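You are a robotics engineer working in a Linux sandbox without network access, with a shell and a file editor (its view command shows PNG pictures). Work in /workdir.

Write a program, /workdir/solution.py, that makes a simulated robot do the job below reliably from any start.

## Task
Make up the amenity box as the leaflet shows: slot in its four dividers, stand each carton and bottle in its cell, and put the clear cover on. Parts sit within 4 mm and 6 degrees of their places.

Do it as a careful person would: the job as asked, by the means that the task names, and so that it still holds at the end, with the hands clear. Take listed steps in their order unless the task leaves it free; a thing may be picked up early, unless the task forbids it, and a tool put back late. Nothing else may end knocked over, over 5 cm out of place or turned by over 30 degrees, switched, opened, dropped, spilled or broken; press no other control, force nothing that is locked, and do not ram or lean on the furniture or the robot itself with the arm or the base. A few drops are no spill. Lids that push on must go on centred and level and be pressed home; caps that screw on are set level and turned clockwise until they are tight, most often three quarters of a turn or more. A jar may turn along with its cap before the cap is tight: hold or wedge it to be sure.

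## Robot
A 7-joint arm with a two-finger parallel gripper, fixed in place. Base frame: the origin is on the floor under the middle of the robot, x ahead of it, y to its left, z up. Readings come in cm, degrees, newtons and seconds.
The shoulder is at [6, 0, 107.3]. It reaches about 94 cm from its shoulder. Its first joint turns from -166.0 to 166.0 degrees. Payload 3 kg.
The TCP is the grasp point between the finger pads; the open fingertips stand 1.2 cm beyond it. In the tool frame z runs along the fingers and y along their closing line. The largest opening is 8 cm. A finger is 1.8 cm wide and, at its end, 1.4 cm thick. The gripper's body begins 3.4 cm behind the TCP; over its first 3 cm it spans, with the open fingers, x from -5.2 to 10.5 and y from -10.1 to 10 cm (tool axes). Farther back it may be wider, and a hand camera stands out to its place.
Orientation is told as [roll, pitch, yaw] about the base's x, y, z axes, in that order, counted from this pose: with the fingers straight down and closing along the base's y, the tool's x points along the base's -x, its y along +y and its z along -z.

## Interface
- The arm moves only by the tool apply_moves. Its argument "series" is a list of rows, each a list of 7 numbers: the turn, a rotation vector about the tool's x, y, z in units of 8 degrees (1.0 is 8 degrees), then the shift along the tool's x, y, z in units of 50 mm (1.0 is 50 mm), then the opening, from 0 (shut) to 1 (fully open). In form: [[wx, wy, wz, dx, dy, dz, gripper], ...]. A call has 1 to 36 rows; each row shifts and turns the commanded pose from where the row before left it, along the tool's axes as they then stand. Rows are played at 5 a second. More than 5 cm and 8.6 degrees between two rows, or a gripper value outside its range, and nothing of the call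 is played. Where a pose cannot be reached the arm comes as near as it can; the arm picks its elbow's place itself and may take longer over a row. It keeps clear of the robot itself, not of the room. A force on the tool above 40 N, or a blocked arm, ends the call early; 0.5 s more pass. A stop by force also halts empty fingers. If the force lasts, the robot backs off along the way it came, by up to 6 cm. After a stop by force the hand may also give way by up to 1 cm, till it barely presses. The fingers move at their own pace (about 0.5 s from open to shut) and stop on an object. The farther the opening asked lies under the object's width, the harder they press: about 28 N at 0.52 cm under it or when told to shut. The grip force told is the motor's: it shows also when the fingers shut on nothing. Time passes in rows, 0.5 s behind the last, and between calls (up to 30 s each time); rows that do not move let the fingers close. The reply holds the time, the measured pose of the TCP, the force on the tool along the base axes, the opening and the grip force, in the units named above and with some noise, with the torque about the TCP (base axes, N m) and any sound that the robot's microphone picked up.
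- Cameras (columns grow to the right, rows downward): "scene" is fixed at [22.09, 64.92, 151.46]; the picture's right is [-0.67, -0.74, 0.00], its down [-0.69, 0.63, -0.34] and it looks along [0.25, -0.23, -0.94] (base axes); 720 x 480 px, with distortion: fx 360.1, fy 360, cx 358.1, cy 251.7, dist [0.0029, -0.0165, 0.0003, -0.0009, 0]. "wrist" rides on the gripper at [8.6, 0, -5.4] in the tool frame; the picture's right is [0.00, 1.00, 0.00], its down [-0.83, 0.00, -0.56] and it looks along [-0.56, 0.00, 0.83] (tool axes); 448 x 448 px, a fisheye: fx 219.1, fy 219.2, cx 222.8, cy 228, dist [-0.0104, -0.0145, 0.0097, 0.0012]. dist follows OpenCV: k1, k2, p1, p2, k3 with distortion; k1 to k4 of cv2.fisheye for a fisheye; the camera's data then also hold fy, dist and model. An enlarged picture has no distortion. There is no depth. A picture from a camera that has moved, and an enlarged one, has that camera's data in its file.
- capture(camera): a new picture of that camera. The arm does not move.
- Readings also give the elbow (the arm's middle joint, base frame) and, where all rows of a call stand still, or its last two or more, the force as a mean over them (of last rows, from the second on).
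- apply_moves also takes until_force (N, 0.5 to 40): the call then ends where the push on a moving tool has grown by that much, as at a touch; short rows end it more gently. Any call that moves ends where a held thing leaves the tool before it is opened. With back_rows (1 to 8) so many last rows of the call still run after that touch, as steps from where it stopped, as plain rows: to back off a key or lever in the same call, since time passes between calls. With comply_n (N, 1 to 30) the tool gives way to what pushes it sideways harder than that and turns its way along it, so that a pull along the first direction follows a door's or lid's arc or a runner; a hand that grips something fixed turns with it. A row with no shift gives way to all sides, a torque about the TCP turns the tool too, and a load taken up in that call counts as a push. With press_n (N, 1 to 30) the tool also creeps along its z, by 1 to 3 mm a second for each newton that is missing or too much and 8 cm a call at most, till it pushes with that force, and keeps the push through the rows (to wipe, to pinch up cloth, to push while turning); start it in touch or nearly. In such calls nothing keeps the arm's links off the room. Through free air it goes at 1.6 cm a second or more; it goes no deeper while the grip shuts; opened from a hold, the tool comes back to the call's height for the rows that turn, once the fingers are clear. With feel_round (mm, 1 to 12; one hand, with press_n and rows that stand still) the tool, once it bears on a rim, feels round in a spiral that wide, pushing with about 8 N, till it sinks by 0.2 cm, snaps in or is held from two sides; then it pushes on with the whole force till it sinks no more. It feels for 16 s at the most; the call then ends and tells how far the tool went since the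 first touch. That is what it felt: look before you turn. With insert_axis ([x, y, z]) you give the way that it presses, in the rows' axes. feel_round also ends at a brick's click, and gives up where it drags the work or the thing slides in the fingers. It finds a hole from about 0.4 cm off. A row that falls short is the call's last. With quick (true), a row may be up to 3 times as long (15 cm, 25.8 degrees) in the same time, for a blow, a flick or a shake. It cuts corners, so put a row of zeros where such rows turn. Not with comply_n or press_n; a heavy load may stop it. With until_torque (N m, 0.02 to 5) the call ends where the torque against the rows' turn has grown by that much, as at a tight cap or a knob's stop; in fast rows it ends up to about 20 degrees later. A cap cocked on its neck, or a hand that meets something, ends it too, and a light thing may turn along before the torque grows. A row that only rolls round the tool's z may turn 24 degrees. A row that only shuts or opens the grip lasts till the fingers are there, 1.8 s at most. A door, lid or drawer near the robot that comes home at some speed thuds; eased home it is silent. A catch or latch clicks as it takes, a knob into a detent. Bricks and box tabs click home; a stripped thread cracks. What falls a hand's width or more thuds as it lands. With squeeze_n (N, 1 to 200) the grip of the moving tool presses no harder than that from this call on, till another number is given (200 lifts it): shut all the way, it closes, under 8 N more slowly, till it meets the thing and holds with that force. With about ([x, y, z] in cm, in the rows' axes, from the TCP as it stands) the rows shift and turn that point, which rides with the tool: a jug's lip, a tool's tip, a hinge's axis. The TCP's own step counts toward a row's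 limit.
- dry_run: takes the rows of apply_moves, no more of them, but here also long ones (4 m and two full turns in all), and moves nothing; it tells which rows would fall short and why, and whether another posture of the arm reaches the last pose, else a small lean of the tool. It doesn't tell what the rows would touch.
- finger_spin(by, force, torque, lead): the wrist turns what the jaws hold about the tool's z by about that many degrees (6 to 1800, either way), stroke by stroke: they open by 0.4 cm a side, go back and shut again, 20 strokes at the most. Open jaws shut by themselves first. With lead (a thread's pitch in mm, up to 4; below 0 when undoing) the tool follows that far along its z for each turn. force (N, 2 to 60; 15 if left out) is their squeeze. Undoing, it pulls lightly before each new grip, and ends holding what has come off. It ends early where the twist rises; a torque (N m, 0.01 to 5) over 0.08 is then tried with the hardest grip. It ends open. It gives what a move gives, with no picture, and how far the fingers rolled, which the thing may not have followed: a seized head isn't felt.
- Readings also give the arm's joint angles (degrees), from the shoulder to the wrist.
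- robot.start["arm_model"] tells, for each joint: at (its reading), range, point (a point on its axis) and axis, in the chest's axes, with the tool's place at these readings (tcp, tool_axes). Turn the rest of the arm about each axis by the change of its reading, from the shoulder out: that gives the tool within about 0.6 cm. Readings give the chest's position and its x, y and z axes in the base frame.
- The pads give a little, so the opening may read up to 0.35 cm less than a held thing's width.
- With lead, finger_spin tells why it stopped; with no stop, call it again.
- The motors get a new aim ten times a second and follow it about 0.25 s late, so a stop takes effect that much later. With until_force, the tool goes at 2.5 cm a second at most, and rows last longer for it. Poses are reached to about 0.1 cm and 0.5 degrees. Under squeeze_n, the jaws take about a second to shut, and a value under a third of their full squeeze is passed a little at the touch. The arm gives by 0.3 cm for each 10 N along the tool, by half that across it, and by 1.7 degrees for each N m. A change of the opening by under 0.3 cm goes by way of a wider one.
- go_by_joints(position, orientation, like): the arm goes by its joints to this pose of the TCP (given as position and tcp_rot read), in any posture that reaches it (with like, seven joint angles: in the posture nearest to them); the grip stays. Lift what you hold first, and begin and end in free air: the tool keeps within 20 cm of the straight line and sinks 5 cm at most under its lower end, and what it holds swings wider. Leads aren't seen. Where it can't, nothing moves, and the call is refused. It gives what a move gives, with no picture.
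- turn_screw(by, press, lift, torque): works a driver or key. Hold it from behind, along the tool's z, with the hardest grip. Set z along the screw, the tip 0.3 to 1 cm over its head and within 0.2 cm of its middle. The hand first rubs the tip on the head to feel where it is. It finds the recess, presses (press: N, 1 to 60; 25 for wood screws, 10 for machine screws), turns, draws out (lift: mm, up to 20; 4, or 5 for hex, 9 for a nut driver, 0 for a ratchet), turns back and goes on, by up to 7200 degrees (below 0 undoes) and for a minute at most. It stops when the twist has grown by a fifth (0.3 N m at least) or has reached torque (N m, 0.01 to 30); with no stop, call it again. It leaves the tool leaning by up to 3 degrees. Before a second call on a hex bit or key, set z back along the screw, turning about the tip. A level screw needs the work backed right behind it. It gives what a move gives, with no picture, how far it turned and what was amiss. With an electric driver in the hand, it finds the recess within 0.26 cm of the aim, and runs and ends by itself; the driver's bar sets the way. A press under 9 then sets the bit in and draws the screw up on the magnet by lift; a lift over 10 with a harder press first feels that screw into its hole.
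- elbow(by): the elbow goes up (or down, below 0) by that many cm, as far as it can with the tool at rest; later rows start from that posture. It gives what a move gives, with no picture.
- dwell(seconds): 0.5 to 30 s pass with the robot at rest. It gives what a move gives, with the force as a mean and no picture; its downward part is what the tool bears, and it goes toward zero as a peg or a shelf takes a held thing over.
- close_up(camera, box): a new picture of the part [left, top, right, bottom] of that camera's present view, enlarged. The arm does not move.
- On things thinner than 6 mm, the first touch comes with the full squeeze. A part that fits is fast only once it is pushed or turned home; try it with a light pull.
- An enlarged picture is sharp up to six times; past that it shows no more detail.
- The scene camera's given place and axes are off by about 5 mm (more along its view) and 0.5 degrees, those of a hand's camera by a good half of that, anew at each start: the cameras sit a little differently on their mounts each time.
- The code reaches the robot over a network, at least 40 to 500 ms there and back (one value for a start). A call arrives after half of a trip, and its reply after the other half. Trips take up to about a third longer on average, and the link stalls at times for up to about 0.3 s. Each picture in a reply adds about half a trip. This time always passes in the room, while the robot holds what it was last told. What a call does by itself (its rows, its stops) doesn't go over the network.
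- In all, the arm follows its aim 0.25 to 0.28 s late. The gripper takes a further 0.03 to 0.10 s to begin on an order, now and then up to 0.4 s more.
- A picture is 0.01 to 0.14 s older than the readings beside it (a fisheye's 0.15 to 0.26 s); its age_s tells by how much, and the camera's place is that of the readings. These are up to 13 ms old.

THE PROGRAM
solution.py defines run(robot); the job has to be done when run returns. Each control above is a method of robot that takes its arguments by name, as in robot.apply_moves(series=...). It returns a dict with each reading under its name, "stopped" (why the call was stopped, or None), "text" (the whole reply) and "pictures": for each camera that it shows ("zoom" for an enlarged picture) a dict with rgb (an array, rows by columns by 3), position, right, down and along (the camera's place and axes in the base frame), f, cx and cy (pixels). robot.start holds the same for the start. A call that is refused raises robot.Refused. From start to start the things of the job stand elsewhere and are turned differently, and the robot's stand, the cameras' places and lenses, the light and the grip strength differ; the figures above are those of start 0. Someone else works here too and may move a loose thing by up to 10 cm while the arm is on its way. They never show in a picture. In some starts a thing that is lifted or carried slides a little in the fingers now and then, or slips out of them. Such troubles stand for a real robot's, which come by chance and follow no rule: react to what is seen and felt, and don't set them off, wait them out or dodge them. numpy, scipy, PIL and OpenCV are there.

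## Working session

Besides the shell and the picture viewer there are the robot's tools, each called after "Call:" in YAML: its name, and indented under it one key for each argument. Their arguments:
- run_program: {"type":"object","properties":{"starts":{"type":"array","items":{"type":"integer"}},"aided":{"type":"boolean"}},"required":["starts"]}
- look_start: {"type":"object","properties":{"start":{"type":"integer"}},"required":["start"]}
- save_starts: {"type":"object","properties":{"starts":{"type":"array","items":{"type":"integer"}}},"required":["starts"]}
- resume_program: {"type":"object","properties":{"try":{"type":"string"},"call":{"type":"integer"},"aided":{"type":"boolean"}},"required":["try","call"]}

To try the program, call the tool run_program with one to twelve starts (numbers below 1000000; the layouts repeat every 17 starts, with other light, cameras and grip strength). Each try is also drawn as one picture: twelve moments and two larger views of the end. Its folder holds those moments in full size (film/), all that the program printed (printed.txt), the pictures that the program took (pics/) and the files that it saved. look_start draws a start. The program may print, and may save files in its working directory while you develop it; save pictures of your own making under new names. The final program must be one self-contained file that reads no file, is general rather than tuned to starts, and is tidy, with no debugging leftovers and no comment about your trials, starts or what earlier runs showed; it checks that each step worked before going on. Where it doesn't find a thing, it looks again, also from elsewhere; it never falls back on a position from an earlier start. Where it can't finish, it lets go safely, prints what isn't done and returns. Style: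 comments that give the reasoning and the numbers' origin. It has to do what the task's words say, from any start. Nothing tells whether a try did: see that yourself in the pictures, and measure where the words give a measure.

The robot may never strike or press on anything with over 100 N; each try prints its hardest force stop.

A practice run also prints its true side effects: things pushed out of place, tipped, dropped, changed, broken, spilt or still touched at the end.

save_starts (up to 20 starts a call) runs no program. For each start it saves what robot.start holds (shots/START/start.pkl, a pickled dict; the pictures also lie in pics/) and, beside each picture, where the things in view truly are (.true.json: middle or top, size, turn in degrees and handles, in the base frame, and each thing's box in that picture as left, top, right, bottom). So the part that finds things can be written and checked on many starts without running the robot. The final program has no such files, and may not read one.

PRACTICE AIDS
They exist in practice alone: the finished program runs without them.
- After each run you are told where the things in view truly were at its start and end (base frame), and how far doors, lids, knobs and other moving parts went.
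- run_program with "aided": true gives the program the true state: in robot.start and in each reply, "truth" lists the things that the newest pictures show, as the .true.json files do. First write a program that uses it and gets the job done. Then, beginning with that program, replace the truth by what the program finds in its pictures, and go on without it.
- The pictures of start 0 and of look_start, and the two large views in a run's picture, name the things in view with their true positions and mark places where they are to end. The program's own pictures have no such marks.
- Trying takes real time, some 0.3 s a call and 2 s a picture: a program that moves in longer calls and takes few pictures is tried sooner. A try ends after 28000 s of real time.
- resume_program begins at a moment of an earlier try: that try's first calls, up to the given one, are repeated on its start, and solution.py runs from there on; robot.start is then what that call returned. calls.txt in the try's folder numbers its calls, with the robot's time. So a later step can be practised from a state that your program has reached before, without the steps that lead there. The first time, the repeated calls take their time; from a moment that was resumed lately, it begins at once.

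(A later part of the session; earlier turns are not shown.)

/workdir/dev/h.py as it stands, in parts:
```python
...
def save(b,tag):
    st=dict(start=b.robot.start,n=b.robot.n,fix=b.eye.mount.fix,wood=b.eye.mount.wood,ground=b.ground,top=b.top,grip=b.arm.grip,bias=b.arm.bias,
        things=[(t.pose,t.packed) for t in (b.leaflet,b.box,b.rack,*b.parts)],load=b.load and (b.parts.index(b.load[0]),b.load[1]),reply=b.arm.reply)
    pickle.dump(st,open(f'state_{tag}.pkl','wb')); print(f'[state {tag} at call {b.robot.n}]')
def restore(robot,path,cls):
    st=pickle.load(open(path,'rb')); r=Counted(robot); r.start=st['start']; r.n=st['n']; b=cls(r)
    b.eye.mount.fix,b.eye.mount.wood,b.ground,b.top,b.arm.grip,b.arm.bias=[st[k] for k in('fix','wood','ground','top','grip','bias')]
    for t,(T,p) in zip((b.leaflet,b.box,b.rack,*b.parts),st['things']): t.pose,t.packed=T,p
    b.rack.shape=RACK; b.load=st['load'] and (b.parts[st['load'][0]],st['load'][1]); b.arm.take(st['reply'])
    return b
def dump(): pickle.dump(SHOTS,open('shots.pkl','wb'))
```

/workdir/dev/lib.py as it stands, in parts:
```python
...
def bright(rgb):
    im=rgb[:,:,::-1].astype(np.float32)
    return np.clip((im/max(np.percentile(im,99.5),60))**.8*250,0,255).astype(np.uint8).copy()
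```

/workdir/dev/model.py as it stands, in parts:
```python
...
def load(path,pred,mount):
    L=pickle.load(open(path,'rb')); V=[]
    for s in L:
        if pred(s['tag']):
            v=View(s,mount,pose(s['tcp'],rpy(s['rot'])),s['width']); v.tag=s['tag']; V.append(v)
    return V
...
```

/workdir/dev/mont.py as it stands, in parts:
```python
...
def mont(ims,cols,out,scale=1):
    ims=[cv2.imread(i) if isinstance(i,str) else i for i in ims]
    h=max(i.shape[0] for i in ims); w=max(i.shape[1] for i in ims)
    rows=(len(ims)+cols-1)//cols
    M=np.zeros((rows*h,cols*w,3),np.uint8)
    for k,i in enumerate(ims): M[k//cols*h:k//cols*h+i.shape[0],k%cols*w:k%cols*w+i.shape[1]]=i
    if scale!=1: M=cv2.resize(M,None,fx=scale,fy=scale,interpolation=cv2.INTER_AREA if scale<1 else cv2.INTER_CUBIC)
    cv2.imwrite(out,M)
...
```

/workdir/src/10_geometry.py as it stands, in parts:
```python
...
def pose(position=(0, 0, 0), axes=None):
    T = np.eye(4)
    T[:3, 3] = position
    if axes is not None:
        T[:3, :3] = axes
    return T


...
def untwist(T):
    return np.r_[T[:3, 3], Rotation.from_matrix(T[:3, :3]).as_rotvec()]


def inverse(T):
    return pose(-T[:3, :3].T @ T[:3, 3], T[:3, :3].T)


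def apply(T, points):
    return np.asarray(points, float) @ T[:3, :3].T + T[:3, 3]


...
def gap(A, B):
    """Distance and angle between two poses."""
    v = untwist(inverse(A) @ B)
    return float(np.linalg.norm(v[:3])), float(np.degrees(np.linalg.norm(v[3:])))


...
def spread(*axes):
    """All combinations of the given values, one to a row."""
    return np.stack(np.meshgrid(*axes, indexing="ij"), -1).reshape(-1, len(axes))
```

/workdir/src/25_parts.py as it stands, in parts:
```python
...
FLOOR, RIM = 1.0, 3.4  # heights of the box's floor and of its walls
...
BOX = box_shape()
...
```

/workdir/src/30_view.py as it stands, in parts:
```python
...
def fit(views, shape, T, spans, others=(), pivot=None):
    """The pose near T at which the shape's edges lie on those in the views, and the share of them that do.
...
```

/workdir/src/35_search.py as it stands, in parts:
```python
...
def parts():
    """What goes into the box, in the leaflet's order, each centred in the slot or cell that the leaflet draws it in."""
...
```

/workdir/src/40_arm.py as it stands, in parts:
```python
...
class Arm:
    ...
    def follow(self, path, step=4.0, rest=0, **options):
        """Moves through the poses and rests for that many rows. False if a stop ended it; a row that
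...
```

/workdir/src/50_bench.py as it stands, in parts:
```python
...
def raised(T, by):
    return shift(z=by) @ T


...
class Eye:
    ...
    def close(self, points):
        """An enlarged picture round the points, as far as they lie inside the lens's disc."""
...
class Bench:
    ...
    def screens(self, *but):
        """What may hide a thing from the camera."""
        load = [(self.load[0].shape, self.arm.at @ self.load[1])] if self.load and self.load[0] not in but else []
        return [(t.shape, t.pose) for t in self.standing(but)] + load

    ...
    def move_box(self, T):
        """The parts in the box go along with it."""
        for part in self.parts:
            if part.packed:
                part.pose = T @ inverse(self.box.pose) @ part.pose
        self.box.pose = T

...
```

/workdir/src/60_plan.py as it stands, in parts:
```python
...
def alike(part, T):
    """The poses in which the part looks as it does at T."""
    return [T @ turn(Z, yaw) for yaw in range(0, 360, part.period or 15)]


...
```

```bash
cd /workdir; cat src/40_arm.py src/50_bench.py
```

```text
# ----------------------------------------------------------------------------------------------
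# The arm: reach, clearance and moves.
# ----------------------------------------------------------------------------------------------

DOWN = np.diag([-1.0, 1.0, -1.0])  # the tool's axes at orientation [0, 0, 0]
FULL_OPENING = 8.0
# From the arm model: the wrist lies 20.7 behind the TCP and 8.8 off the tool's axis, and gets
# 71.9 from the shoulder; 0.9 of that is kept back, since a straight elbow steers badly.
WRIST_BACK, WRIST_ASIDE, MAX_STRETCH = 20.7, 8.8, 71.0
SPIN_RANGE = (-112.0, 202.0)  # the last joint's range less 7 degrees, as the hand's yaw against the arm's heading


class Trouble(Exception):
    """A step did not work out; the caller looks again and decides."""


def tool_pose(position, yaw, lean=(0, 0, 0)):
    """Fingers down and leaned by a rotation vector (degrees), then turned till the camera looks toward yaw."""
    return pose(position, turn(Z, yaw)[:3, :3] @ Rotation.from_rotvec(lean, degrees=True).as_matrix() @ DOWN)


def yaw_and_lean(T):
    """The inverse of tool_pose."""
    lean = unit(np.cross(-Z, T[:3, 2])) * angle(-Z, T[:3, 2])
    yaw = heading(Rotation.from_rotvec(-lean, degrees=True).apply(-T[:3, 0]))
    return yaw, turn(Z, -yaw)[:3, :3] @ lean


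def solid_blocks(blocks, poses):
    """Middles, axes and half sizes of the blocks at each of the poses."""
    poses = np.reshape(poses, (-1, 4, 4))
    middles = np.einsum("kij,nj->kni", poses[:, :3, :3], blocks.mean(1)) + poses[:, None, :3, 3]
    halves = (blocks[:, 1] - blocks[:, 0]) / 2
    return middles.reshape(-1, 3), np.repeat(poses[:, :3, :3], len(blocks), 0), np.tile(halves, (len(poses), 1))


class Obstacles:
    ENOUGH = 2.0  # wider gaps are not told apart

    def __init__(self, solids):
        """solids: (blocks, pose) pairs."""
        self.middles, self.axes, self.halves = map(np.concatenate, zip(*[solid_blocks(*s) for s in solids]))
        self.extents = np.einsum("nij,nj->ni", np.abs(self.axes), self.halves)

    def clearance(self, blocks, poses):
        """The least gap to the blocks at any of the poses, below zero where they overlap. It is the
        widest separation along the 15 axes that can part two blocks, so it never overstates."""
        middles, axes, halves = solid_blocks(blocks, poses)
        extents = np.einsum("nij,nj->ni", np.abs(axes), halves)
        i, j = np.nonzero((np.abs(middles[:, None] - self.middles) - extents[:, None] - self.extents).max(2) < self.ENOUGH)
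        if not len(i):
            return self.ENOUGH
        a, b = axes[i].transpose(0, 2, 1), self.axes[j].transpose(0, 2, 1)
        ways = np.concatenate([a, b, unit(np.cross(a[:, :, None], b[:, None]).reshape(-1, 9, 3) + 1e-7)], 1)
        apart = (np.abs(ways @ (middles[i] - self.middles[j])[..., None]) - np.abs(ways @ axes[i]) @ halves[i][..., None]
                 - np.abs(ways @ self.axes[j]) @ self.halves[j][..., None])
        return float(min(self.ENOUGH, apart.max(1).min()))


class Arm:
    def __init__(self, robot):
        self.robot = robot
        self.shoulder = np.array(robot.start["chest position"]) + robot.start["arm_model"]["point"][0]
        self.grip = float(np.clip(robot.start["gripper_width"] / FULL_OPENING, 0, 1))
        self.bias = np.eye(4)
        self.take(robot.start)

    def take(self, reply):
        self.reply = reply
        axes = Rotation.from_euler("xyz", reply["tcp_rot"], degrees=True).as_matrix() @ DOWN
        self.at = pose(reply["position"], axes) @ self.bias
        self.opening = reply["gripper_width"]
        self.force = np.array(reply.get("mean force", reply["contact_force"]), float)
        return reply

    def correct(self, T):
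        """The readings stray up to 1 mm from the pose that a picture tells, which is the one that the parts are seen from."""
        self.bias, self.at = self.bias @ inverse(self.at) @ T, T

    # Where the hand can be.

    def polar(self, point):
        """Distance and heading from the shoulder's axis."""
        v = np.asarray(point)[:2] - self.shoulder[:2]
        return float(np.linalg.norm(v)), heading(v)

    def around(self, radius, bearing, z):
        return np.r_[self.shoulder[:2] + radius * turn(Z, bearing)[:2, 0], z]

    def stretch(self, T):
        """How far the wrist has to be from the shoulder, at the least."""
        x, y, z = apply(inverse(T), self.shoulder)
        return float(np.hypot(np.hypot(x, y) - WRIST_ASIDE, z + WRIST_BACK))

    def spin(self, T):
        middle = np.mean(SPIN_RANGE)
        return middle + wrap(yaw_and_lean(T)[0] - self.polar(T[:3, 3])[1] - middle)

    def reaches(self, T):
        return 25.0 < self.stretch(T) < MAX_STRETCH and SPIN_RANGE[0] < self.spin(T) < SPIN_RANGE[1]

    def swing(self, A, B):
        """Poses from A to B, with the hand spinning the way that its last joint allows. The line is straight,
        which keeps a load over the dresser, unless it is long enough to cut in toward the robot."""
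        ends = np.array([[*T[:3, 3], *self.polar(T[:3, 3]), self.spin(T), *yaw_and_lean(T)[1]] for T in (A, B)])
        change = ends[1] - ends[0]
        n = int(max(gap(A, B)[0] / 3.5, abs(change[4] + change[5]) / 7.5, np.linalg.norm(change[6:]) / 5)) + 1
        return [tool_pose((x, y, z) if abs(change[4]) < 75 else self.around(r, bearing, z), bearing + spin, lean)
                for x, y, z, r, bearing, spin, *lean in ends[0] + np.linspace(0, 1, n + 1)[1:, None] * change]

    # Moves.

    def rows(self, path, step, sweep=8.0):
        """Rows from the measured pose through the poses of path, by at most step cm and sweep degrees,
        each with the pose that it leads to."""
        rows, last = [], self.at
        for goal in path:
            distance, degrees = gap(last, goal)
            n = max(1, int(np.ceil(max(distance / step, degrees / sweep))))
            stops = [between(last, goal, i / n) for i in range(n + 1)]
            for A, B in zip(stops, stops[1:]):
                v = untwist(inverse(A) @ B)
                rows.append(([*(np.degrees(v[3:]) / 8).tolist(), *(v[:3] / 5).tolist(), self.grip], B))
            last = goal
        return rows

    def still(self, n):
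        return [[0.0] * 6 + [self.grip]] * n

    def play(self, rows, **options):
        return self.take(self.robot.apply_moves(series=rows, **options))

    def follow(self, path, step=4.0, rest=0, **options):
        """Moves through the poses and rests for that many rows. False if a stop ended it; a row that
        merely falls short is no stop, so the arrival is checked too."""
        while len(path):
            rows = self.rows(path, step)
            now, later = rows[:32], rows[32:]
            if self.play([row for row, _ in now] + self.still(0 if later else rest), **options)["stopped"]:
                return False
            distance, degrees = gap(self.at, now[-1][1])
            if distance > 0.8 or degrees > 3:
                raise Trouble(f"the arm ended {distance:.1f} cm and {degrees:.0f} degrees from its aim")
            path = [T for _, T in later]
        return True

    def set_opening(self, width, **options):
        self.grip = float(np.clip(width / FULL_OPENING, 0, 1))
        self.play(self.still(1), **options)
# ----------------------------------------------------------------------------------------------
# What is known of the dresser and the things on it, how it is found out, and the way between them.
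# ----------------------------------------------------------------------------------------------

DRESSER_HEIGHT = 80.0  # a first guess for the search; calibrate() measures it
# From here the whole depth of the dresser shows above the fingers, which pass over the 29 cm leaflet.
SURVEY_RADIUS, SURVEY_HEIGHT = 62.0, 36.0
CARRY_HEIGHT = 8.0  # 1 cm over the tallest part but the cover's knob, wherever it may have been moved to


def raised(T, by):
    return shift(z=by) @ T


def footing(T):
    """The level frame at T's origin, in which a thing on the ground slides and turns."""
    along = T[:3, 0] if abs(T[2, 0]) < 0.7 else T[:3, 1]
    return pose(T[:3, 3]) @ turn(Z, heading(along))


class Eye:
    """The wrist camera."""

    def __init__(self, robot, arm):
        self.robot, self.arm, self.mount = robot, arm, Mount()
        self.lens = View(robot.start["pictures"]["wrist"], self.mount)
        self.seat = inverse(arm.at) @ self.lens.told

    def view(self, picture):
        view = View(picture, self.mount, opening=self.arm.opening)
        view.hand = view.told @ inverse(self.seat)
        self.arm.correct(view.hand)
        return view

    def wide(self):
        return self.view(self.robot.capture(camera="wrist")["pictures"]["wrist"])

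    def close(self, points):
        """An enlarged picture round the points, as far as they lie inside the lens's disc."""
        pixels = self.lens.pixels(apply(inverse(self.arm.at @ self.seat @ self.mount.fix), points))
        low, high = np.clip([pixels.min(0) - 10, pixels.max(0) + 10], 30, self.lens.size - 30)
        grow = np.maximum(0, 50 - (high - low)) / 2
        box = [float(v) for v in (*(low - grow), *(high + grow))]
        return self.view(self.robot.close_up(camera="wrist", box=box)["pictures"]["zoom"])


class Bench:
    def __init__(self, robot):
        self.robot, self.arm = robot, Arm(robot)
        self.eye = Eye(robot, self.arm)
        self.leaflet, self.box, self.rack = fixtures()
        self.parts = parts()
        self.ground = DRESSER_HEIGHT
        self.top = None  # the dresser's top: its middle with y toward the wall, and its half length and depth
        self.load = None  # the part in the hand, and its pose in the tool's frame

    # What stands where.

    def standing(self, but=()):
        skip = [*but, *(self.load or ())[:1]]
        return [t for t in (self.leaflet, self.box, self.rack, *self.parts) if t.pose is not None and t not in skip]

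    def screens(self, *but):
        """What may hide a thing from the camera."""
        load = [(self.load[0].shape, self.arm.at @ self.load[1])] if self.load and self.load[0] not in but else []
        return [(t.shape, t.pose) for t in self.standing(but)] + load

    def obstacles(self, *but):
        solids = [(t.shape.hulls, t.pose) for t in self.standing(but)]
        if self.leaflet.pose is not None:  # 3 mm thicker in front for the doubt in its place, and with its prop behind
            solids.append((np.array([block(42.6, (-0.3, 0), (0, 30)), block(20.0, (0, 12), (0, 22))]), self.leaflet.pose))
        if self.top is None:
            return Obstacles(solids + [(block(400, 400, (-9, 0))[None], shift(z=self.ground))])
        T, (length, depth) = self.top
        return Obstacles(solids + [(np.array([block(2 * length + 2, 2 * depth + 2, (-80, 0)),
                                              block(400, (depth, depth + 20), (-80, 150))]), T)])

    def move_box(self, T):
        """The parts in the box go along with it."""
        for part in self.parts:
            if part.packed:
                part.pose = T @ inverse(self.box.pose) @ part.pose
        self.box.pose = T

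    # The way.

    def route(self, goal):
        """Up, across and down to the goal: as low as is clear, and drawn in toward the robot where the leaflet is near."""
        arm, obstacles = self.arm, self.obstacles()
        bodies = [(hand_blocks(max(arm.opening, arm.grip * FULL_OPENING)), np.eye(4))]
        if self.load:
            bodies.append((self.load[0].shape.hulls, self.load[1]))
        corners = np.concatenate([apply(T, spread(*b.T)) for blocks, T in bodies for b in blocks])
        hang = max(-(corners @ T[2, :3]).min() for T in (arm.at, goal))
        lowest = self.ground + CARRY_HEIGHT + hang
        for rise, pull in sorted(itertools.product((0, 2.5, 6, 12, 22), (0, 4, 9, 16)), key=sum):
            ends = [raised(T, max(0, lowest + rise - T[2, 3])) for T in (arm.at, goal)]
            inner = [shift(*(-pull * unit((T[:3, 3] - arm.shoulder)[:2]))) @ T for T in ends]
            across = arm.swing(*inner)
            if pull:
                across = arm.swing(ends[0], inner[0]) + across + arm.swing(inner[1], ends[1])
            if (all(map(arm.reaches, across[:-1]))
                    and all(obstacles.clearance(blocks, np.array(across) @ T) > 0.8 for blocks, T in bodies)):
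                # Each corner comes twice: the arm lags, and would cut it without that pause.
                return [ends[0], ends[0], *across, ends[1], goal]
        raise Trouble("there is no clear way for the hand")

    def go(self, goal):
        if not self.arm.follow(self.route(goal), rest=2):
            raise Trouble(f"the move was stopped: {self.arm.reply['stopped']}")

    # Finding things.

    def judge(self, thing, views, T, slide, swivel):
        """Fits the thing, sliding and swivelling on its ground from T. Returns how well edges and colours agree, and its pose."""
        screens = self.screens(thing)
        T, share = fit(views, thing.shape, T, (slide, slide, 0, 0, 0, swivel if thing.period else 0), screens, footing(T))
        return share * thing.looks(views, T, screens), T

    def find(self, thing, plan, views, rests=None):
        """The best (agreement, pose) among the plan's candidates that stand clear of the other things."""
        obstacles, found = self.obstacles(thing), [(0.0, None)]
        for rest in rests or [thing.upright]:
            clear = (T for _, T in itertools.islice(plan.candidates(thing, rest), 60)
                     if obstacles.clearance(thing.shape.hulls, T) > -0.8)
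            for T in itertools.islice(clear, 3):
                for yaw in (0, 180) if thing.period == 360 else (0,):  # colours may not tell its ends apart
                    middle = pose(apply(T, thing.shape.middle))
                    start = middle @ turn(Z, yaw) @ inverse(middle) @ T
                    found.append(self.judge(thing, views, start, 1.2, np.clip(60 / thing.shape.size[0], 3, 12)))
        return max(found, key=lambda f: f[0])

    def first_bearing(self):
        """Where the box or a long carton shows best in the first pictures."""
        views = [View(self.robot.start["pictures"]["scene"], Mount()), self.eye.wide()]
        plan = Plan(views, [*self.arm.shoulder[:2], self.ground], 90)
        marked = [self.box] + [p for p in self.parts if p.shape is DENTAL]
        found = [c for thing in marked for c in itertools.islice(plan.candidates(thing, thing.upright), 1)]
        return self.arm.polar((max(found, key=lambda c: c[0])[1] if found else self.arm.at)[:3, 3])[1]

    def overview(self, bearing, radius=SURVEY_RADIUS, spin=0.0):
        """A wide and an enlarged picture from high up."""
        self.go(tool_pose(self.arm.around(radius, bearing, self.ground + SURVEY_HEIGHT), bearing + spin))
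        field = [self.arm.around(r, bearing + d, self.ground) for r in (54, 95) for d in (-17, 17)]
        return self.eye.wide(), self.eye.close(field)

    def find_box(self):
        """Looks where the first pictures point, then farther and farther round. Returns the pictures."""
        first = self.first_bearing()
        for bearing in first + np.array([0, 30, -30, 65, -65, 100, -100, 140, -140]):
            if abs(bearing) < 150:
                wide, close = self.overview(bearing)
                self.eye.mount.balance([close])
                agreement, T = self.find(self.box, Plan([wide], self.arm.around(72, bearing, self.ground), 45), [close, wide])
                if agreement > 0.3:
                    self.box.pose = T
                    return
        raise Trouble("the box is nowhere to be seen")

    def outline_dresser(self, plan):
        """The smallest rectangle round the wood-coloured ground; the wall stands along its far side."""
        wood = ndimage.binary_opening(plan.layer(("wood",), 0) > 0.55, iterations=3)
        labels, _ = ndimage.label(ndimage.binary_dilation(wood, iterations=12))
        patch = wood & (labels == np.argmax(np.bincount(labels[wood])))
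        middle, sides, yaw = cv2.minAreaRect(plan.points[patch][:, :2].astype(np.float32))
        T = shift(*middle, self.ground) @ turn(Z, yaw + 90 * (sides[0] < sides[1]))
        if apply(inverse(T), self.arm.shoulder)[1] > 0:
            T = T @ turn(Z, 180)
        self.top = T, (max(sides) / 2, min(sides) / 2)

    def calibrate(self):
        """Measures how the camera sits on the hand, and the box's pose with the dresser's height. Spinning the
        hand tells the camera's sideways error from the box's, and leaning it does the same for the height."""
        arm, T, views = self.arm, self.box.pose, []
        radius, bearing = arm.polar(T[:3, 3])
        for spin, back, height, pitch in ((-85, 4, 16, 0), (0, 8, 13, -25), (0, 3, 16, 0), (85, 4, 16, 0), (180, 6, 16, 20)):
            for more in (0, 3, 6, 10):
                goal = tool_pose(arm.around(radius - back - more, bearing, self.ground + height), bearing + spin, pitch * Y)
                if arm.reaches(goal) and self.obstacles().clearance(hand_blocks(arm.opening), goal) > 1.2:
                    self.go(goal)
                    views.append(self.eye.close(apply(T, BOX.corners)))
                    break
        # Only the ribs and the partition tell the box's front from its back.
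        ways = [[fit([v], BOX, T @ turn(Z, yaw), (1.3, 1.3, 0.8, 0, 0, 3)) for v in views] for yaw in (0, 180)]
        fits = max(ways, key=lambda way: sum(share for _, share in way))
        if len(views) < 3 or np.mean([share for _, share in fits]) < 0.5:
            raise Trouble("the box does not show clearly")
        T = fits[0][0]

        def misses(x):
            seen = [inverse(v.pose @ twist(x[4:])) @ T @ twist([*x[:3], 0, 0, x[3]]) for v in views]
            return np.concatenate([(apply(S, BOX.corners) - apply(inverse(v.pose) @ F, BOX.corners)).ravel()
                                   for S, v, (F, _) in zip(seen, views, fits)] + [x[4:7] * 0.1, x[7:] * 10])

        x = least_squares(misses, np.zeros(10), loss="soft_l1", f_scale=0.1).x
        T, self.eye.mount.fix = T @ twist([*x[:3], 0, 0, x[3]]), self.eye.mount.fix @ twist(x[4:])
        for reach, blurs in ((0.4, (0.1, 0.05)), (0.2, (0.04, 0.02)), (0.2, (0.02,))):
            x, _ = adjust([Track(v, BOX, T, reach) for v in views],
                          lambda x: [inverse(v.pose @ twist(x[6:])) @ T @ twist(x[:6]) for v in views],
                          [1, 1, 1, 0, 0, 0.05, 0.5, 0.5, 0.5, 0.01, 0.01, 0.01], blurs)
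            T, self.eye.mount.fix = T @ twist(x[:6]), self.eye.mount.fix @ twist(x[6:])
        self.box.pose, self.ground = T, T[2, 3]

    def survey(self):
        """Finds everything. The parts lie within 40 degrees of the box, and each shows from two or three of the stops."""
        self.find_box()
        bearing = self.arm.polar(self.box.pose[:3, 3])[1]
        wides, closes = zip(*[self.overview(bearing + d) for d in (36, 18, 0, -18, -36)])
        self.eye.mount.balance(closes)
        plan = Plan(wides, self.box.pose[:3, 3], 55)
        self.outline_dresser(plan)
        self.leaflet.pose = self.find(self.leaflet, plan, closes)[1]
        self.box.pose = self.find(self.box, plan, closes)[1]
        self.calibrate()
        self.sort_out(Plan(wides, self.box.pose[:3, 3], 55), closes)

    def sort_out(self, plan, views):
        for thing in (self.leaflet, self.rack, *self.parts[:3:-1]):
            agreement, T = self.find(thing, plan, views)
            thing.pose = T if agreement > 0.2 else None
        self.rack.shape = RACK  # from here on the dividers are things of their own
        for divider, T in zip(self.parts, IN_RACK):
            divider.pose = self.rack.pose @ T
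```

```bash
cd /workdir; cat src/60_plan.py src/70_pack.py; cat dev/h.py dev/e1.py dev/e2.py dev/build.sh dev/lib.py dev/sh.py dev/model.py dev/t15.py; cat dev/mont.py
```

```text
# ----------------------------------------------------------------------------------------------
# Choosing a grasp that suits both where a part is and where it is to go.
# ----------------------------------------------------------------------------------------------

HOVER = 4.5  # how far over a grasp the hand stops for a last look
LET_GO = 0.8  # how much the jaws open to let go
# A finger is too thick for the gap beside a carton, so a carton is let go once it is well inside its cell,
# and slides the rest of the way: this far at the most.
MAX_SLIDE = 1.8


class Grasp:
    def __init__(self, tool, width, cost):
        """tool: the tool's pose in the part's frame; width: the part's between the pads."""
        self.tool, self.width, self.cost = tool, width, cost


def grasps(part, T):
    """Grasps from above on the part at T. The jaws close level; the hand may pitch in the plane between them."""
    corners, middle = apply(T, part.shape.corners), apply(T, part.shape.middle)
    bottom, top = corners[:, 2].min(), corners[:, 2].max()
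    holds = []  # the point on top, the hand's yaw, the width, the cost
    if part.shape.cylinders and T[2, 2] > 0.9:  # by the bottle's cap or the cover's knob, from any side
        width = 2 * part.shape.cylinders[-1][0]
        holds = [(apply(T, part.shape.high[2] * Z), heading(T[:3, 0]) + yaw, width, 0) for yaw in range(0, 360, 15)]
    else:
        for axis, width in zip(T[:3, :3].T, part.shape.blocks[0, 1] - part.shape.blocks[0, 0]):
            if abs(axis[2]) < 0.3 and width < FULL_OPENING - 1.5:
                along = unit(np.cross(axis, Z))
                room = np.abs((corners - middle) @ along).max() - 1.3
                for offset, yaw in itertools.product((0, 1.5, -1.5, 3, -3, 4.5, -4.5, 6, -6, 8, -8), (0, 180)):
                    if abs(offset) <= max(room, 0):
                        point = np.r_[(middle + offset * along)[:2], top]
                        holds.append((point, heading(along) + yaw, width, abs(offset) / 3 + width / 2))
    # The fingertips reach 1.5 cm down the part, the height of the pads, or 1.1 where the hand has to stay higher.
    stances = [(1.5, 0), (1.1, 0)] + [(1.5 + p / 300, s * p) for p in (10, 20, 32, 45) for s in (1, -1)]
    for (point, yaw, width, cost), (depth, pitch) in itertools.product(holds, stances):
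        dip = TIP * np.cos(np.radians(pitch)) + 0.9 * abs(np.sin(np.radians(pitch)))  # of the fingers' lowest corner
        z = max(top + TIP - depth, bottom + dip + 0.15)
        yield Grasp(inverse(T) @ tool_pose((*point[:2], z), yaw, pitch * Y), width, cost + abs(pitch) / 8 + (depth < 1.5))


def alike(part, T):
    """The poses in which the part looks as it does at T."""
    return [T @ turn(Z, yaw) for yaw in range(0, 360, part.period or 15)]


class Planner(Bench):
    def strain(self, T):
        """A cost for nearing the arm's limits at T or over it; infinite beyond them."""
        if not (self.arm.reaches(T) and self.arm.reaches(raised(T, 8))) or T[2, 2] > -0.6:
            return np.inf
        return (abs(self.arm.spin(T) - np.mean(SPIN_RANGE)) / 140) ** 4 + max(0, self.arm.stretch(T) - MAX_STRETCH + 2) / 2

    def room(self, obstacles, T, opening):
        """The hand's clearance at T and on the way down to it."""
        return obstacles.clearance(hand_blocks(opening), [raised(T, z) for z in (0, 1.5, 4, 7)])

    def opening_for(self, obstacles, T, width):
        """The widest opening with which the jaws get round the part, and a cost for how tight that is."""
        for cost, play in enumerate((1.8, 1.2, 0.7)):
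            room = self.room(obstacles, T, min(width + play, FULL_OPENING))
            if room > 0.25 or (room > 0.1 and T[2, 3] < self.ground + 1.8):
                return min(width + play, FULL_OPENING), cost + 2 * max(0, 0.8 - room)
        return None, np.inf

    def slide_for(self, obstacles, T, width, most):
        """How far over T the hand has to let go so as to touch nothing; infinite if that is more than most."""
        for slide in np.arange(0, most + 0.01, 0.15):
            if obstacles.clearance(hand_blocks(width + LET_GO), raised(T, slide)) > 0.15:
                return slide if self.room(obstacles, raised(T, slide), width + LET_GO) > 0.1 else np.inf
        return np.inf

    def plan(self, part, targets, most):
        """The cheapest (grasp, opening, target) among the (cost, pose) targets, or None. The cheap test of
        reach orders the pairs; the dear one of clearance stops once no later pair can win."""
        obstacles, pairs, openings, best = self.obstacles(part), [], {}, (np.inf, None)
        for grasp in grasps(part, part.pose):
            cost = grasp.cost + self.strain(part.pose @ grasp.tool)
            if cost < np.inf:
                pairs += [(cost + more + self.strain(T @ grasp.tool), grasp, T) for more, T in targets]
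        for cost, grasp, T in sorted(pairs, key=lambda pair: pair[0]):
            if cost >= best[0]:
                break
            if grasp not in openings:
                openings[grasp] = self.opening_for(obstacles, part.pose @ grasp.tool, grasp.width)
            opening, tightness = openings[grasp]
            if cost + tightness < best[0]:
                cost += tightness + 1.5 * self.slide_for(obstacles, T @ grasp.tool, grasp.width, most)
                best = min(best, (cost, (grasp, opening, T)), key=lambda b: b[0])
        return best[1]

    def plan_packing(self, part):
        return self.plan(part, [(0, T) for T in alike(part, self.box.pose @ part.place)], MAX_SLIDE)
class Packer(Planner):
    def sight(self, thing, slide=0.7):
        """Looks closely from where the hand is. True, with the pose updated, if the thing is about where it was."""
        view = self.eye.close(apply(thing.pose, thing.shape.corners))
        agreement, T = self.judge(thing, [view], thing.pose, slide, np.clip(30 * slide / thing.shape.size[0], 1, 8))
        print(f"  sight {thing.name} {agreement:.2f} moved {untwist(inverse(thing.pose) @ T)[[0, 1, 5]] * [1, 1, 57.3]}")
        if agreement < 0.25:
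            return False
        thing.pose = T
        return True

    def pick(self, part, plan):
        arm = self.arm
        grasp, opening, target = plan
        arm.grip = opening / FULL_OPENING
        self.go(raised(part.pose @ grasp.tool, HOVER))
        if not self.sight(part):
            raise Trouble("not there")
        goal = part.pose @ grasp.tool
        arm.follow([raised(goal, 2.5)] * 2)
        if not arm.follow([goal], step=0.5, rest=1, until_force=6):
            raise Trouble("touched something")
        self.sight(part, 0.2)
        held = inverse(arm.at) @ part.pose
        arm.set_opening(0)
        print(f"  closed {arm.opening} of {grasp.width}; off {untwist(grasp.tool @ held)[:3]}")
        self.load = part, held

    def measure(self):
        """Fits the box and the part in the hand to one picture."""
        part, held = self.load
        T = self.arm.at @ held
        view = self.eye.close(np.r_[apply(T, part.shape.corners), apply(self.box.pose, BOX.corners)])
        T, share = fit([view], part.shape, view.hand @ held, (0.8, 0.25, 0.8, 1.5, 8, 1.5), [], view.hand)
        self.load = part, inverse(view.hand) @ T
        B, box_share = fit([view], BOX, self.box.pose, (0.5, 0.5, 0, 0, 0, 1.5), self.screens(self.box))
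        print(f"  held {share:.2f} {untwist(self.load[1] @ inverse(held)) * [10, 10, 10, 57.3, 57.3, 57.3]} box {box_share:.2f} {untwist(inverse(self.box.pose) @ B)[[0, 1, 5]] * [10, 10, 57.3]}")
        self.move_box(B)
        return view
import pickle, time
np.set_printoptions(precision=2,suppress=True,linewidth=170)
class Counted:
    def __init__(s,robot): s._r=robot; s.n=0; s.start=robot.start; s.Refused=robot.Refused
    def __getattr__(s,k):
        f=getattr(s._r,k)
        def g(**kw):
            s.n+=1; return f(**kw)
        return g
SHOTS=[]
_view=Eye.view
def _v(self,p):
    v=_view(self,p); SHOTS.append(dict(p,tag=str(self.robot.n),hand=v.hand,width=v.opening,fix=self.mount.fix.copy(),wood=self.mount.wood.copy())); return v
Eye.view=_v
def save(b,tag):
    st=dict(start=b.robot.start,n=b.robot.n,fix=b.eye.mount.fix,wood=b.eye.mount.wood,ground=b.ground,top=b.top,grip=b.arm.grip,bias=b.arm.bias,
        things=[(t.pose,t.packed) for t in (b.leaflet,b.box,b.rack,*b.parts)],load=b.load and (b.parts.index(b.load[0]),b.load[1]),reply=b.arm.reply)
    pickle.dump(st,open(f'state_{tag}.pkl','wb')); print(f'[state {tag} at call {b.robot.n}]')
def restore(robot,path,cls):
    st=pickle.load(open(path,'rb')); r=Counted(robot); r.start=st['start']; r.n=st['n']; b=cls(r)
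    b.eye.mount.fix,b.eye.mount.wood,b.ground,b.top,b.arm.grip,b.arm.bias=[st[k] for k in('fix','wood','ground','top','grip','bias')]
    for t,(T,p) in zip((b.leaflet,b.box,b.rack,*b.parts),st['things']): t.pose,t.packed=T,p
    b.rack.shape=RACK; b.load=st['load'] and (b.parts[st['load'][0]],st['load'][1]); b.arm.take(st['reply'])
    return b
def dump(): pickle.dump(SHOTS,open('shots.pkl','wb'))
def run(robot):
    b=Packer(Counted(robot)); arm=b.arm
    try:
        t=time.time(); b.survey(); print('survey',round(time.time()-t),b.ground); save(b,'survey')
        c=b.parts[-1]; r,be=arm.polar(c.pose[:3,3])
        for sp,back,h,p in ((0,13,13,-15),(60,9,15,0),(0,3,14,0)):
            G=tool_pose(arm.around(r-back,be,80+h),be+sp,p*Y); b.go(G); b.eye.close(apply(c.pose,COVER.corners))
        G=tool_pose(apply(c.pose,[0,-9*np.sign(apply(inverse(c.pose),b.box.pose[:3,3])[1])*-1,13]),heading(c.pose[:3,3]-b.box.pose[:3,3]))
        b.go(G); b.eye.close(apply(c.pose,COVER.corners)); b.eye.close(apply(c.pose,spread((-2,2),(-2,2),(6,9))))
        p=b.parts[0]; plan=b.plan_packing(p); b.pick(p,plan); save(b,'picked')
        b.go(raised(plan[2],RIM-FLOOR+1.2)@inverse(b.load[1])); b.measure()
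        a=arm.at.copy(); arm.play(arm.still(2)); print('drift',untwist(inverse(a)@arm.at)*[10,10,10,57,57,57])
        b.measure(); save(b,'hover')
    finally: dump()
def run(robot):
    b=restore(robot,'/workdir/runs/011_start42/state_picked.pkl',Packer); arm=b.arm
    try:
        p=b.load[0]; print('tool',inverse(b.load[1])[:3,3],arm.reply['gripper_force'])
        plan=alike(p,b.box.pose@p.place)
        A=arm.at
        for z in (1,2,4,8):
            ok=arm.follow([raised(A,z)],rest=2); print(z,ok,arm.opening,arm.reply['gripper_force'],arm.force,arm.reply['stopped'])
            b.eye.close(apply(arm.at@b.load[1],p.shape.corners))
        T=min(plan,key=lambda T:b.strain(T@inverse(b.load[1])))
        path=b.route(raised(T,3.6)@inverse(b.load[1])); print(np.array([P[:3,3] for P in path]).tolist()[:6])
        for P in path[2::2]:
            ok=arm.follow([P]); print(ok,arm.opening,arm.reply['gripper_force'],arm.reply['stopped'])
            if not ok: break
    finally: dump()
#!/bin/bash
# usage: build.sh [extra files appended after the sources]
cd /workdir
python3 - "$@" <<'P'
import sys,glob
parts=[open(f).read().strip('\n') for f in sorted(glob.glob('src/*.py'))+sys.argv[1:]]
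open('solution.py','w').write('\n\n\n'.join(parts)+'\n')
P
python3 -m py_compile solution.py
import glob,sys,pickle,json
sys.path.insert(0,'/workdir/dev')
for _f in sorted(glob.glob('/workdir/src/*.py')):
    exec(compile(open(_f).read(),_f,'exec'))
from mont import mont
np.set_printoptions(precision=3,suppress=True,linewidth=170)
def bright(rgb):
    im=rgb[:,:,::-1].astype(np.float32)
    return np.clip((im/max(np.percentile(im,99.5),60))**.8*250,0,255).astype(np.uint8).copy()
import sys,pickle,cv2,numpy as np
from mont import mont
L=pickle.load(open(sys.argv[1],'rb'))
if len(sys.argv)==2: print([(i,s['tag']) for i,s in enumerate(L)]); sys.exit()
ims=[]
for a in sys.argv[4:]:
    for i,s in enumerate(L):
        if s['tag']==a or str(i)==a:
            im=s['rgb'][:,:,::-1].astype(np.float32); im=np.clip((im/max(np.percentile(im,99.5),60))**.8*250,0,255).astype(np.uint8).copy()
            cv2.putText(im,f"{i} {s['tag']}",(4,14),0,.5,(0,255,255),1); ims.append(im)
mont(ims,int(sys.argv[2]),'/workdir/dev/a.png',float(sys.argv[3]))
from lib import *
from mini import rpy
def load(path,pred,mount):
    L=pickle.load(open(path,'rb')); V=[]
    for s in L:
        if pred(s['tag']):
            v=View(s,mount,pose(s['tcp'],rpy(s['rot'])),s['width']); v.tag=s['tag']; V.append(v)
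    return V
def draw(v,items,k=1,tr=None):
    im=bright(v.rgb)
    if k!=1: im=cv2.resize(im,None,fx=k,fy=k,interpolation=cv2.INTER_CUBIC)
    for shape,T in items:
        p,t,h,i=shape.edges(apply(inverse(T),v.pose[:3,3]))
        ok=v.shows(apply(T,p),[o for o in items if o[1] is not T])
        a=(v.project(apply(T,p-.5*h[:,None]*t))+.5)*k-.5; b=(v.project(apply(T,p+.5*h[:,None]*t))+.5)*k-.5
        for x,y in zip(a[ok],b[ok]): cv2.line(im,tuple(np.rint(x*16).astype(int)),tuple(np.rint(y*16).astype(int)),(255,255,0),1,cv2.LINE_AA,4)
    cv2.putText(im,getattr(v,'tag',''),(4,14),0,.5,(0,255,255),1)
    return im
def fit_dims(V,make,dims,T,mount,free,sched,fit_cam=True,pose_prior=(1,1,.3,1e-6,1e-6,.05),others=(),dp=.2):
    dims=dict(dims)
    for reach,blurs in sched:
        sh=make(dims); tr=[Track(v,sh,T,reach,others) for v in V]; tr=[t for t in tr if t.count]
        # point derivatives
        D=[]
        for k in free:
            d=dict(dims); d[k]+=1e-4; s2=make(d); assert len(s2.point)==len(sh.point),k
            dd=[]
            for t in tr:
                eye=apply(inverse(T),t.view.pose[:3,3]); p2,_,_,i2=s2.edges(eye)
                j=np.argmin(np.linalg.norm(t.point[:,None]-p2[None],axis=2),1); g=(p2[j]-t.point)/1e-4
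                g[np.abs(g).max(1)>5]=0; dd.append(g)
            D.append(dd)
        P0=[t.point.copy() for t in tr]; fix=mount.fix.copy()
        def placer(x):
            for j,t in enumerate(tr): t.point=P0[j]+sum(x[12+i]*D[i][j] for i in range(len(free)))
            F=inverse(fix@twist(x[6:12])); B=T@twist(x[:6])
            return [F@inverse(t.view.told)@B for t in tr]
        c=1 if fit_cam else 1e-6
        x,sure=adjust(tr,placer,[*pose_prior,.5*c,.5*c,.5*c,.01*c,.01*c,.01*c]+[dp]*len(free),blurs); share=sure.mean()
        res=[t.misses(t.across(M),blurs[-1]) for t,M in zip(tr,placer(x))]
        rms=np.sqrt(sum((r[1]*(r[0]/t.scale)**2).sum() for r,t in zip(res,tr))/sum(r[1].sum() for r in res))
        T=T@twist(x[:6]); mount.fix=fix@twist(x[6:12])
        for i,k in enumerate(free): dims[k]+=x[12+i]
        u=untwist(mount.fix)
        print(f'share {share:.2f} rms {rms:.4f} T',T[:3,3],round(heading(T[:3,0]),2),'fix',u[:3],np.degrees(u[3:]))
    if free: print({k:round(float(dims[k]),3) for k in free})
    return dims,T
def make_box(d):
    il,iw,w,f,h=d['il'],d['iw'],d['w'],d['f'],d['h']
    B=[block(d['L'],d['W'],(0,f))]
    for s in (1,-1):
        B.append(block(il+2*w,(s*iw/2,s*(iw/2+w)),(f,h)))
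        B.append(block((s*il/2,s*(il/2+w)),iw,(f,h)))
        for y in (d['y1'],d['y2']):
            for q in (1,-1): B.append(block((s*il/2,s*(il/2-d['rd'])),(y+q*d['g']/2,y+q*(d['g']/2+d['rw'])),(f,d['rh'])))
    for x in (d['x1'],d['x2']):
        for q in (1,-1): B.append(block((x+q*d['g']/2,x+q*(d['g']/2+d['rw'])),(-iw/2,-iw/2+d['rd']),(f,d['rh'])))
    B.append(block((d['px']-d['pw']/2,d['px']+d['pw']/2),(-iw/2,d['py']),(f,d['ph'])))
    return Shape(B,floor=0)
fr=lambda t:shift(*t['centre'][:2],80)@turn(Z,t['yaw'])
def data(s,run='009'):
    d=glob.glob(f'/workdir/runs/{run}_start{s}')[0]; m=Mount()
    V=load(d+'/shots.pkl',lambda t:t!='scene',m); tr=pickle.load(open(d+'/truth.pkl','rb'))
    return m,{v.tag:v for v in V},lambda n:[t for t in tr if t['name']==n]
def calib(m,V,by,quiet=True):
    import io,contextlib
    with contextlib.redirect_stdout(io.StringIO() if quiet else sys.stdout):
        return fit_dims([V[f'box{k}'] for k in range(3)],lambda d:BOX,{},fr(by('amenity box')[0]),m,[],[(1.0,[.5,.3]),(.8,[.3,.2]),(.5,[.2,.1]),(.3,[.1,.05]),(.2,[.03,.02])],pose_prior=(.1,.1,1e-3,1e-6,1e-6,.02))[1]
from t13 import *
def setup(s):
    f=f'bench{s}.pkl'; b=Planner(Fake())
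    import os
    if not os.path.exists(f):
        m,V,by=data(s,'010'); b.eye.mount=m
        wides=[V[f'survey{k}'] for k in range(5)]; closes=[V[f'surveyzoom{k}'] for k in range(5)]; m.balance(closes)
        m.fix,b.box.pose=cal[s]; plan=Plan(wides,b.box.pose[:3,3],55); b.outline_dresser(plan); b.sort_out(plan,closes)
        print(s,'; '.join(f'{t.name[:7]} ({err(t,by)})' for t in (b.leaflet,b.rack)))
        pickle.dump((b.top,[t.pose for t in b.standing()]),open(f,'wb'))
    b.top,P=pickle.load(open(f,'rb')); b.rack.shape=RACK
    for t,T in zip((b.leaflet,b.box,b.rack,*b.parts),P): t.pose=T
    return b
if __name__=='__main__':
  for s in S[int(sys.argv[1]):int(sys.argv[2])]:
    b=setup(s); t0=time.time(); out=[]
    for p in b.parts:
        r=b.plan_packing(p)
        if r:
            g,o,T=r; A=p.pose@g.tool; B=T@g.tool; sl=b.slide_for(b.obstacles(p),B,g.width,MAX_SLIDE)
            out.append(f'{p.name[:6]} x{g.tool[0,3]:.0f} p{yaw_and_lean(A)[1][1]:.0f} s{b.arm.spin(A):.0f}>{b.arm.spin(B):.0f} o{o-g.width:.1f} d{sl:.1f}'.replace(' x0','').replace(' x-0','').replace(' p0','').replace(' p-0','').replace(' o1.8','').replace(' d0.0',''))
        else: out.append(p.name[:6]+' NONE')
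        p.pose=b.box.pose@p.place; p.packed=True
    print(s,s%17,round(time.time()-t0,1),'; '.join(out))
import sys,cv2,numpy as np
def mont(ims,cols,out,scale=1):
    ims=[cv2.imread(i) if isinstance(i,str) else i for i in ims]
    h=max(i.shape[0] for i in ims); w=max(i.shape[1] for i in ims)
    rows=(len(ims)+cols-1)//cols
    M=np.zeros((rows*h,cols*w,3),np.uint8)
    for k,i in enumerate(ims): M[k//cols*h:k//cols*h+i.shape[0],k%cols*w:k%cols*w+i.shape[1]]=i
    if scale!=1: M=cv2.resize(M,None,fx=scale,fy=scale,interpolation=cv2.INTER_AREA if scale<1 else cv2.INTER_CUBIC)
    cv2.imwrite(out,M)
if __name__=='__main__':
    mont(sys.argv[3:],int(sys.argv[1]),'/workdir/dev/a.png',float(sys.argv[2]))
```

View /workdir/start0/pics/000_scene.png

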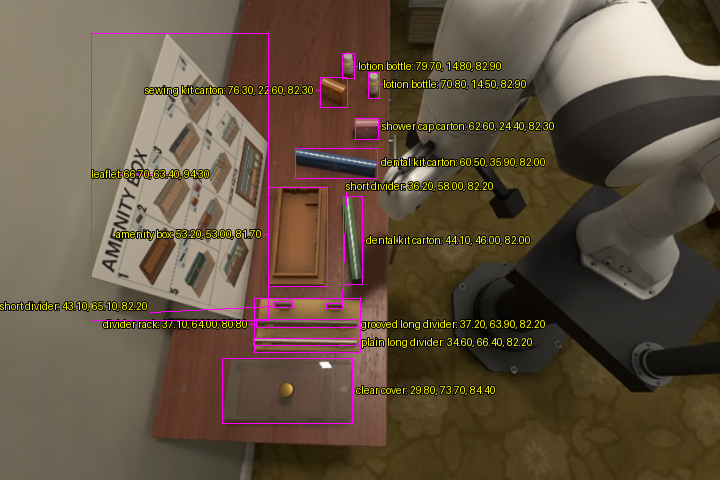

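```bash
cd /workdir/dev; python3 sh.py ../runs/012_start42/shots.pkl; python3 sh.py ../runs/011_start44/shots.pkl; cat ../runs/012_start42/printed.txt; python3 - <<'E'
import pickle,cv2,numpy as np
from mont import mont
from lib import bright
A=pickle.load(open('../runs/012_start42/shots.pkl','rb')); B=pickle.load(open('../runs/011_start44/shots.pkl','rb'))
ims=[bright(s['rgb']) for s in A[:4]]+[bright(s['rgb']) for s in B if s['tag'] in ('31','33','35','37','38','40','43','46')]
print([i.shape for i in ims])
mont(ims,4,'a.png',.55)
E
```

```text
[(0, '46'), (1, '48'), (2, '50'), (3, '52')]
[(0, '1'), (1, '3'), (2, '4'), (3, '6'), (4, '7'), (5, '9'), (6, '10'), (7, '12'), (8, '13'), (9, '15'), (10, '16'), (11, '18'), (12, '19'), (13, '21'), (14, '23'), (15, '25'), (16, '27'), (17, '29'), (18, '31'), (19, '33'), (20, '35'), (21, '37'), (22, '38'), (23, '40'), (24, '43'), (25, '46'), (26, '48')]
tool [ 1.66 -0.08  3.2 ] 27.7
1 True 0.34 28.6 [ 0.23 -0.15 -0.63] None
2 True 0.34 28.4 [-0.36  0.   -0.06] None
4 True 0.0 21.5 [ 0.05 -0.23  0.06] None
8 False 0.0 21.9 [-0.7  1.5  0.5] stopped in row 1: the held thing left the tool; the commanded pose is now the measured one
[[33.0822088677779, 71.2632895207973, 91.1819864666185], [33.0822088677779, 71.2632895207973, 91.1819864666185], [34.370208555214475, 70.14475296458407, 91.1819864666185], [35.65820824265104, 69.02621640837084, 91.1819864666185], [36.94620793008762, 67.90767985215763, 91.1819864666185], [38.23420761752419, 66.7891432959444, 91.1819864666185]]
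True 0.0 21.4 None
True 0.0 21.8 None
True 0.0 21.8 None
True 0.0 21.9 None
True 0.0 21.8 None
True 0.0 21.7 None
True 0.0 21.5 None
[(448, 448, 3), (448, 448, 3), (448, 448, 3), (448, 448, 3), (448, 448, 3), (448, 448, 3), (448, 448, 3), (448, 448, 3), (448, 448, 3), (448, 448, 3), (448, 448, 3), (448, 448, 3)]
```

View /workdir/dev/a.png

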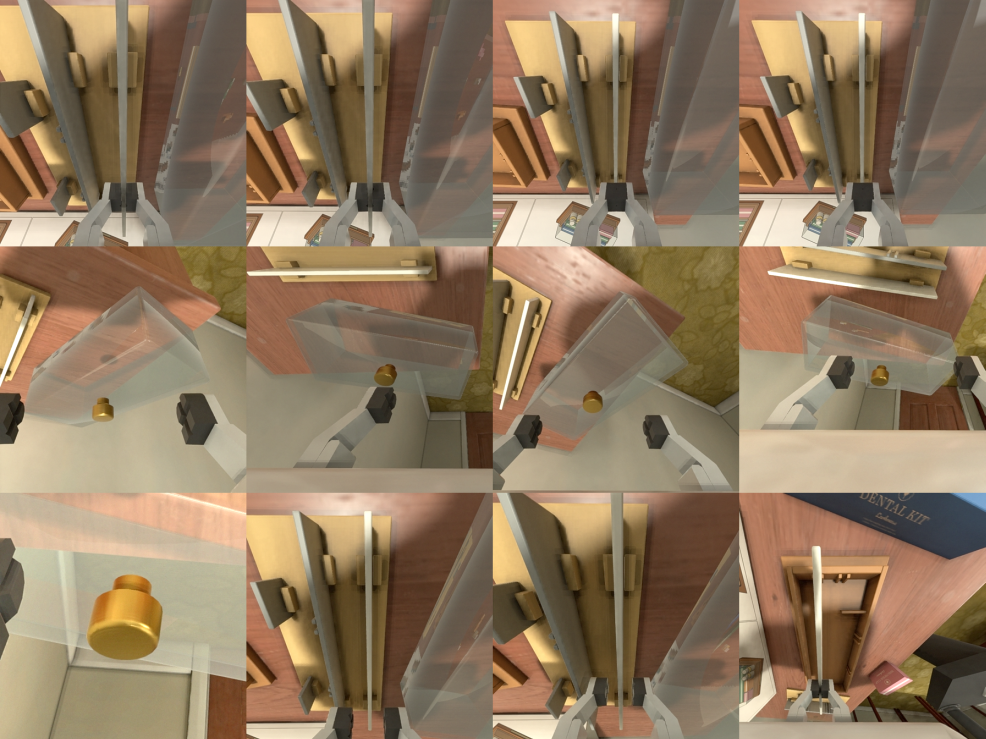

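```bash
cd /workdir; cat > dev/e3.py <<'E'
def crops(b):
    part,held=b.load; T=b.arm.at@held; B=b.box.pose
    s=np.sign((b.arm.at[:3,0])@B[:3,0]); q=np.sign(held[0,0])
    y=part.place[1,3]
    near=np.r_[apply(T,spread((q*8.6,q*9.56),(-.5,.5),[3.2])),apply(B,spread((s*8,s*10.5),(y-3,y+3),[RIM]))]
    far=np.r_[apply(T,spread([-q*9.56],(-.5,.5),[3.2])),apply(B,spread((-s*7,-s*10.5),(-4.5,4.5),[RIM]))]
    return [b.eye.close(near),b.eye.close(far),b.eye.close(np.r_[apply(T,part.shape.corners),apply(B,BOX.corners)])]
def err(b):
    part,held=b.load; R=inverse(b.box.pose)@b.arm.at@held
    P=apply(R,[[-9.56,0,0],[9.56,0,0]]); P=P[np.argsort(P[:,0])]
    return f"x {P[:,0].mean()*10:.2f} y {(P[:,1]-part.place[1,3])*10} z {P[:,2]} F {b.arm.force} M {np.array(b.arm.reply['torque'])}"
def run(robot):
    b=restore(robot,'/workdir/runs/011_start44/state_hover.pkl',Packer); arm=b.arm
    try:
        p=b.parts[0]; st=pickle.load(open('/workdir/runs/011_start44/state_picked.pkl','rb')); b.load=p,st['load'][1]
        print(b.load[1]); print(list(arm.reply.keys()))
        tgt=lambda h:min((raised(T,h)@inverse(b.load[1]) for T in alike(p,b.box.pose@p.place)),key=lambda G:gap(G,arm.at)[1])
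        arm.follow([tgt(3.0)],rest=2); print(err(b))
        for k in range(2):
            V=crops(b); held=b.load[1]; H=V[0].hand
            T,share=fit(V[:2],p.shape,H@held,(0.3,0.15,0,0,0,1),[],H); b.load=p,inverse(H)@T
            B,bs=fit(V,BOX,b.box.pose,(0.3,0.3,0,0,0,1),b.screens(b.box))
            print(f"  held {share:.2f} {untwist(b.load[1]@inverse(held))*[10,10,10,57.3,57.3,57.3]} box {bs:.2f} {untwist(inverse(b.box.pose)@B)[[0,1,5]]*[10,10,57.3]}"); b.move_box(B); print(err(b))
            for i in range(4):
                arm.follow([tgt(3.0)],rest=3); print(err(b))
        save(b,'lined')
        for h in np.arange(2.85,1.7,-.15):
            ok=arm.follow([tgt(h)],step=.08,rest=3); print(round(h,2),err(b))
            if arm.force[2]>5: break
        crops(b)
    finally: dump()
E
dev/build.sh dev/h.py dev/e3.py
```

```text
(no output)
```

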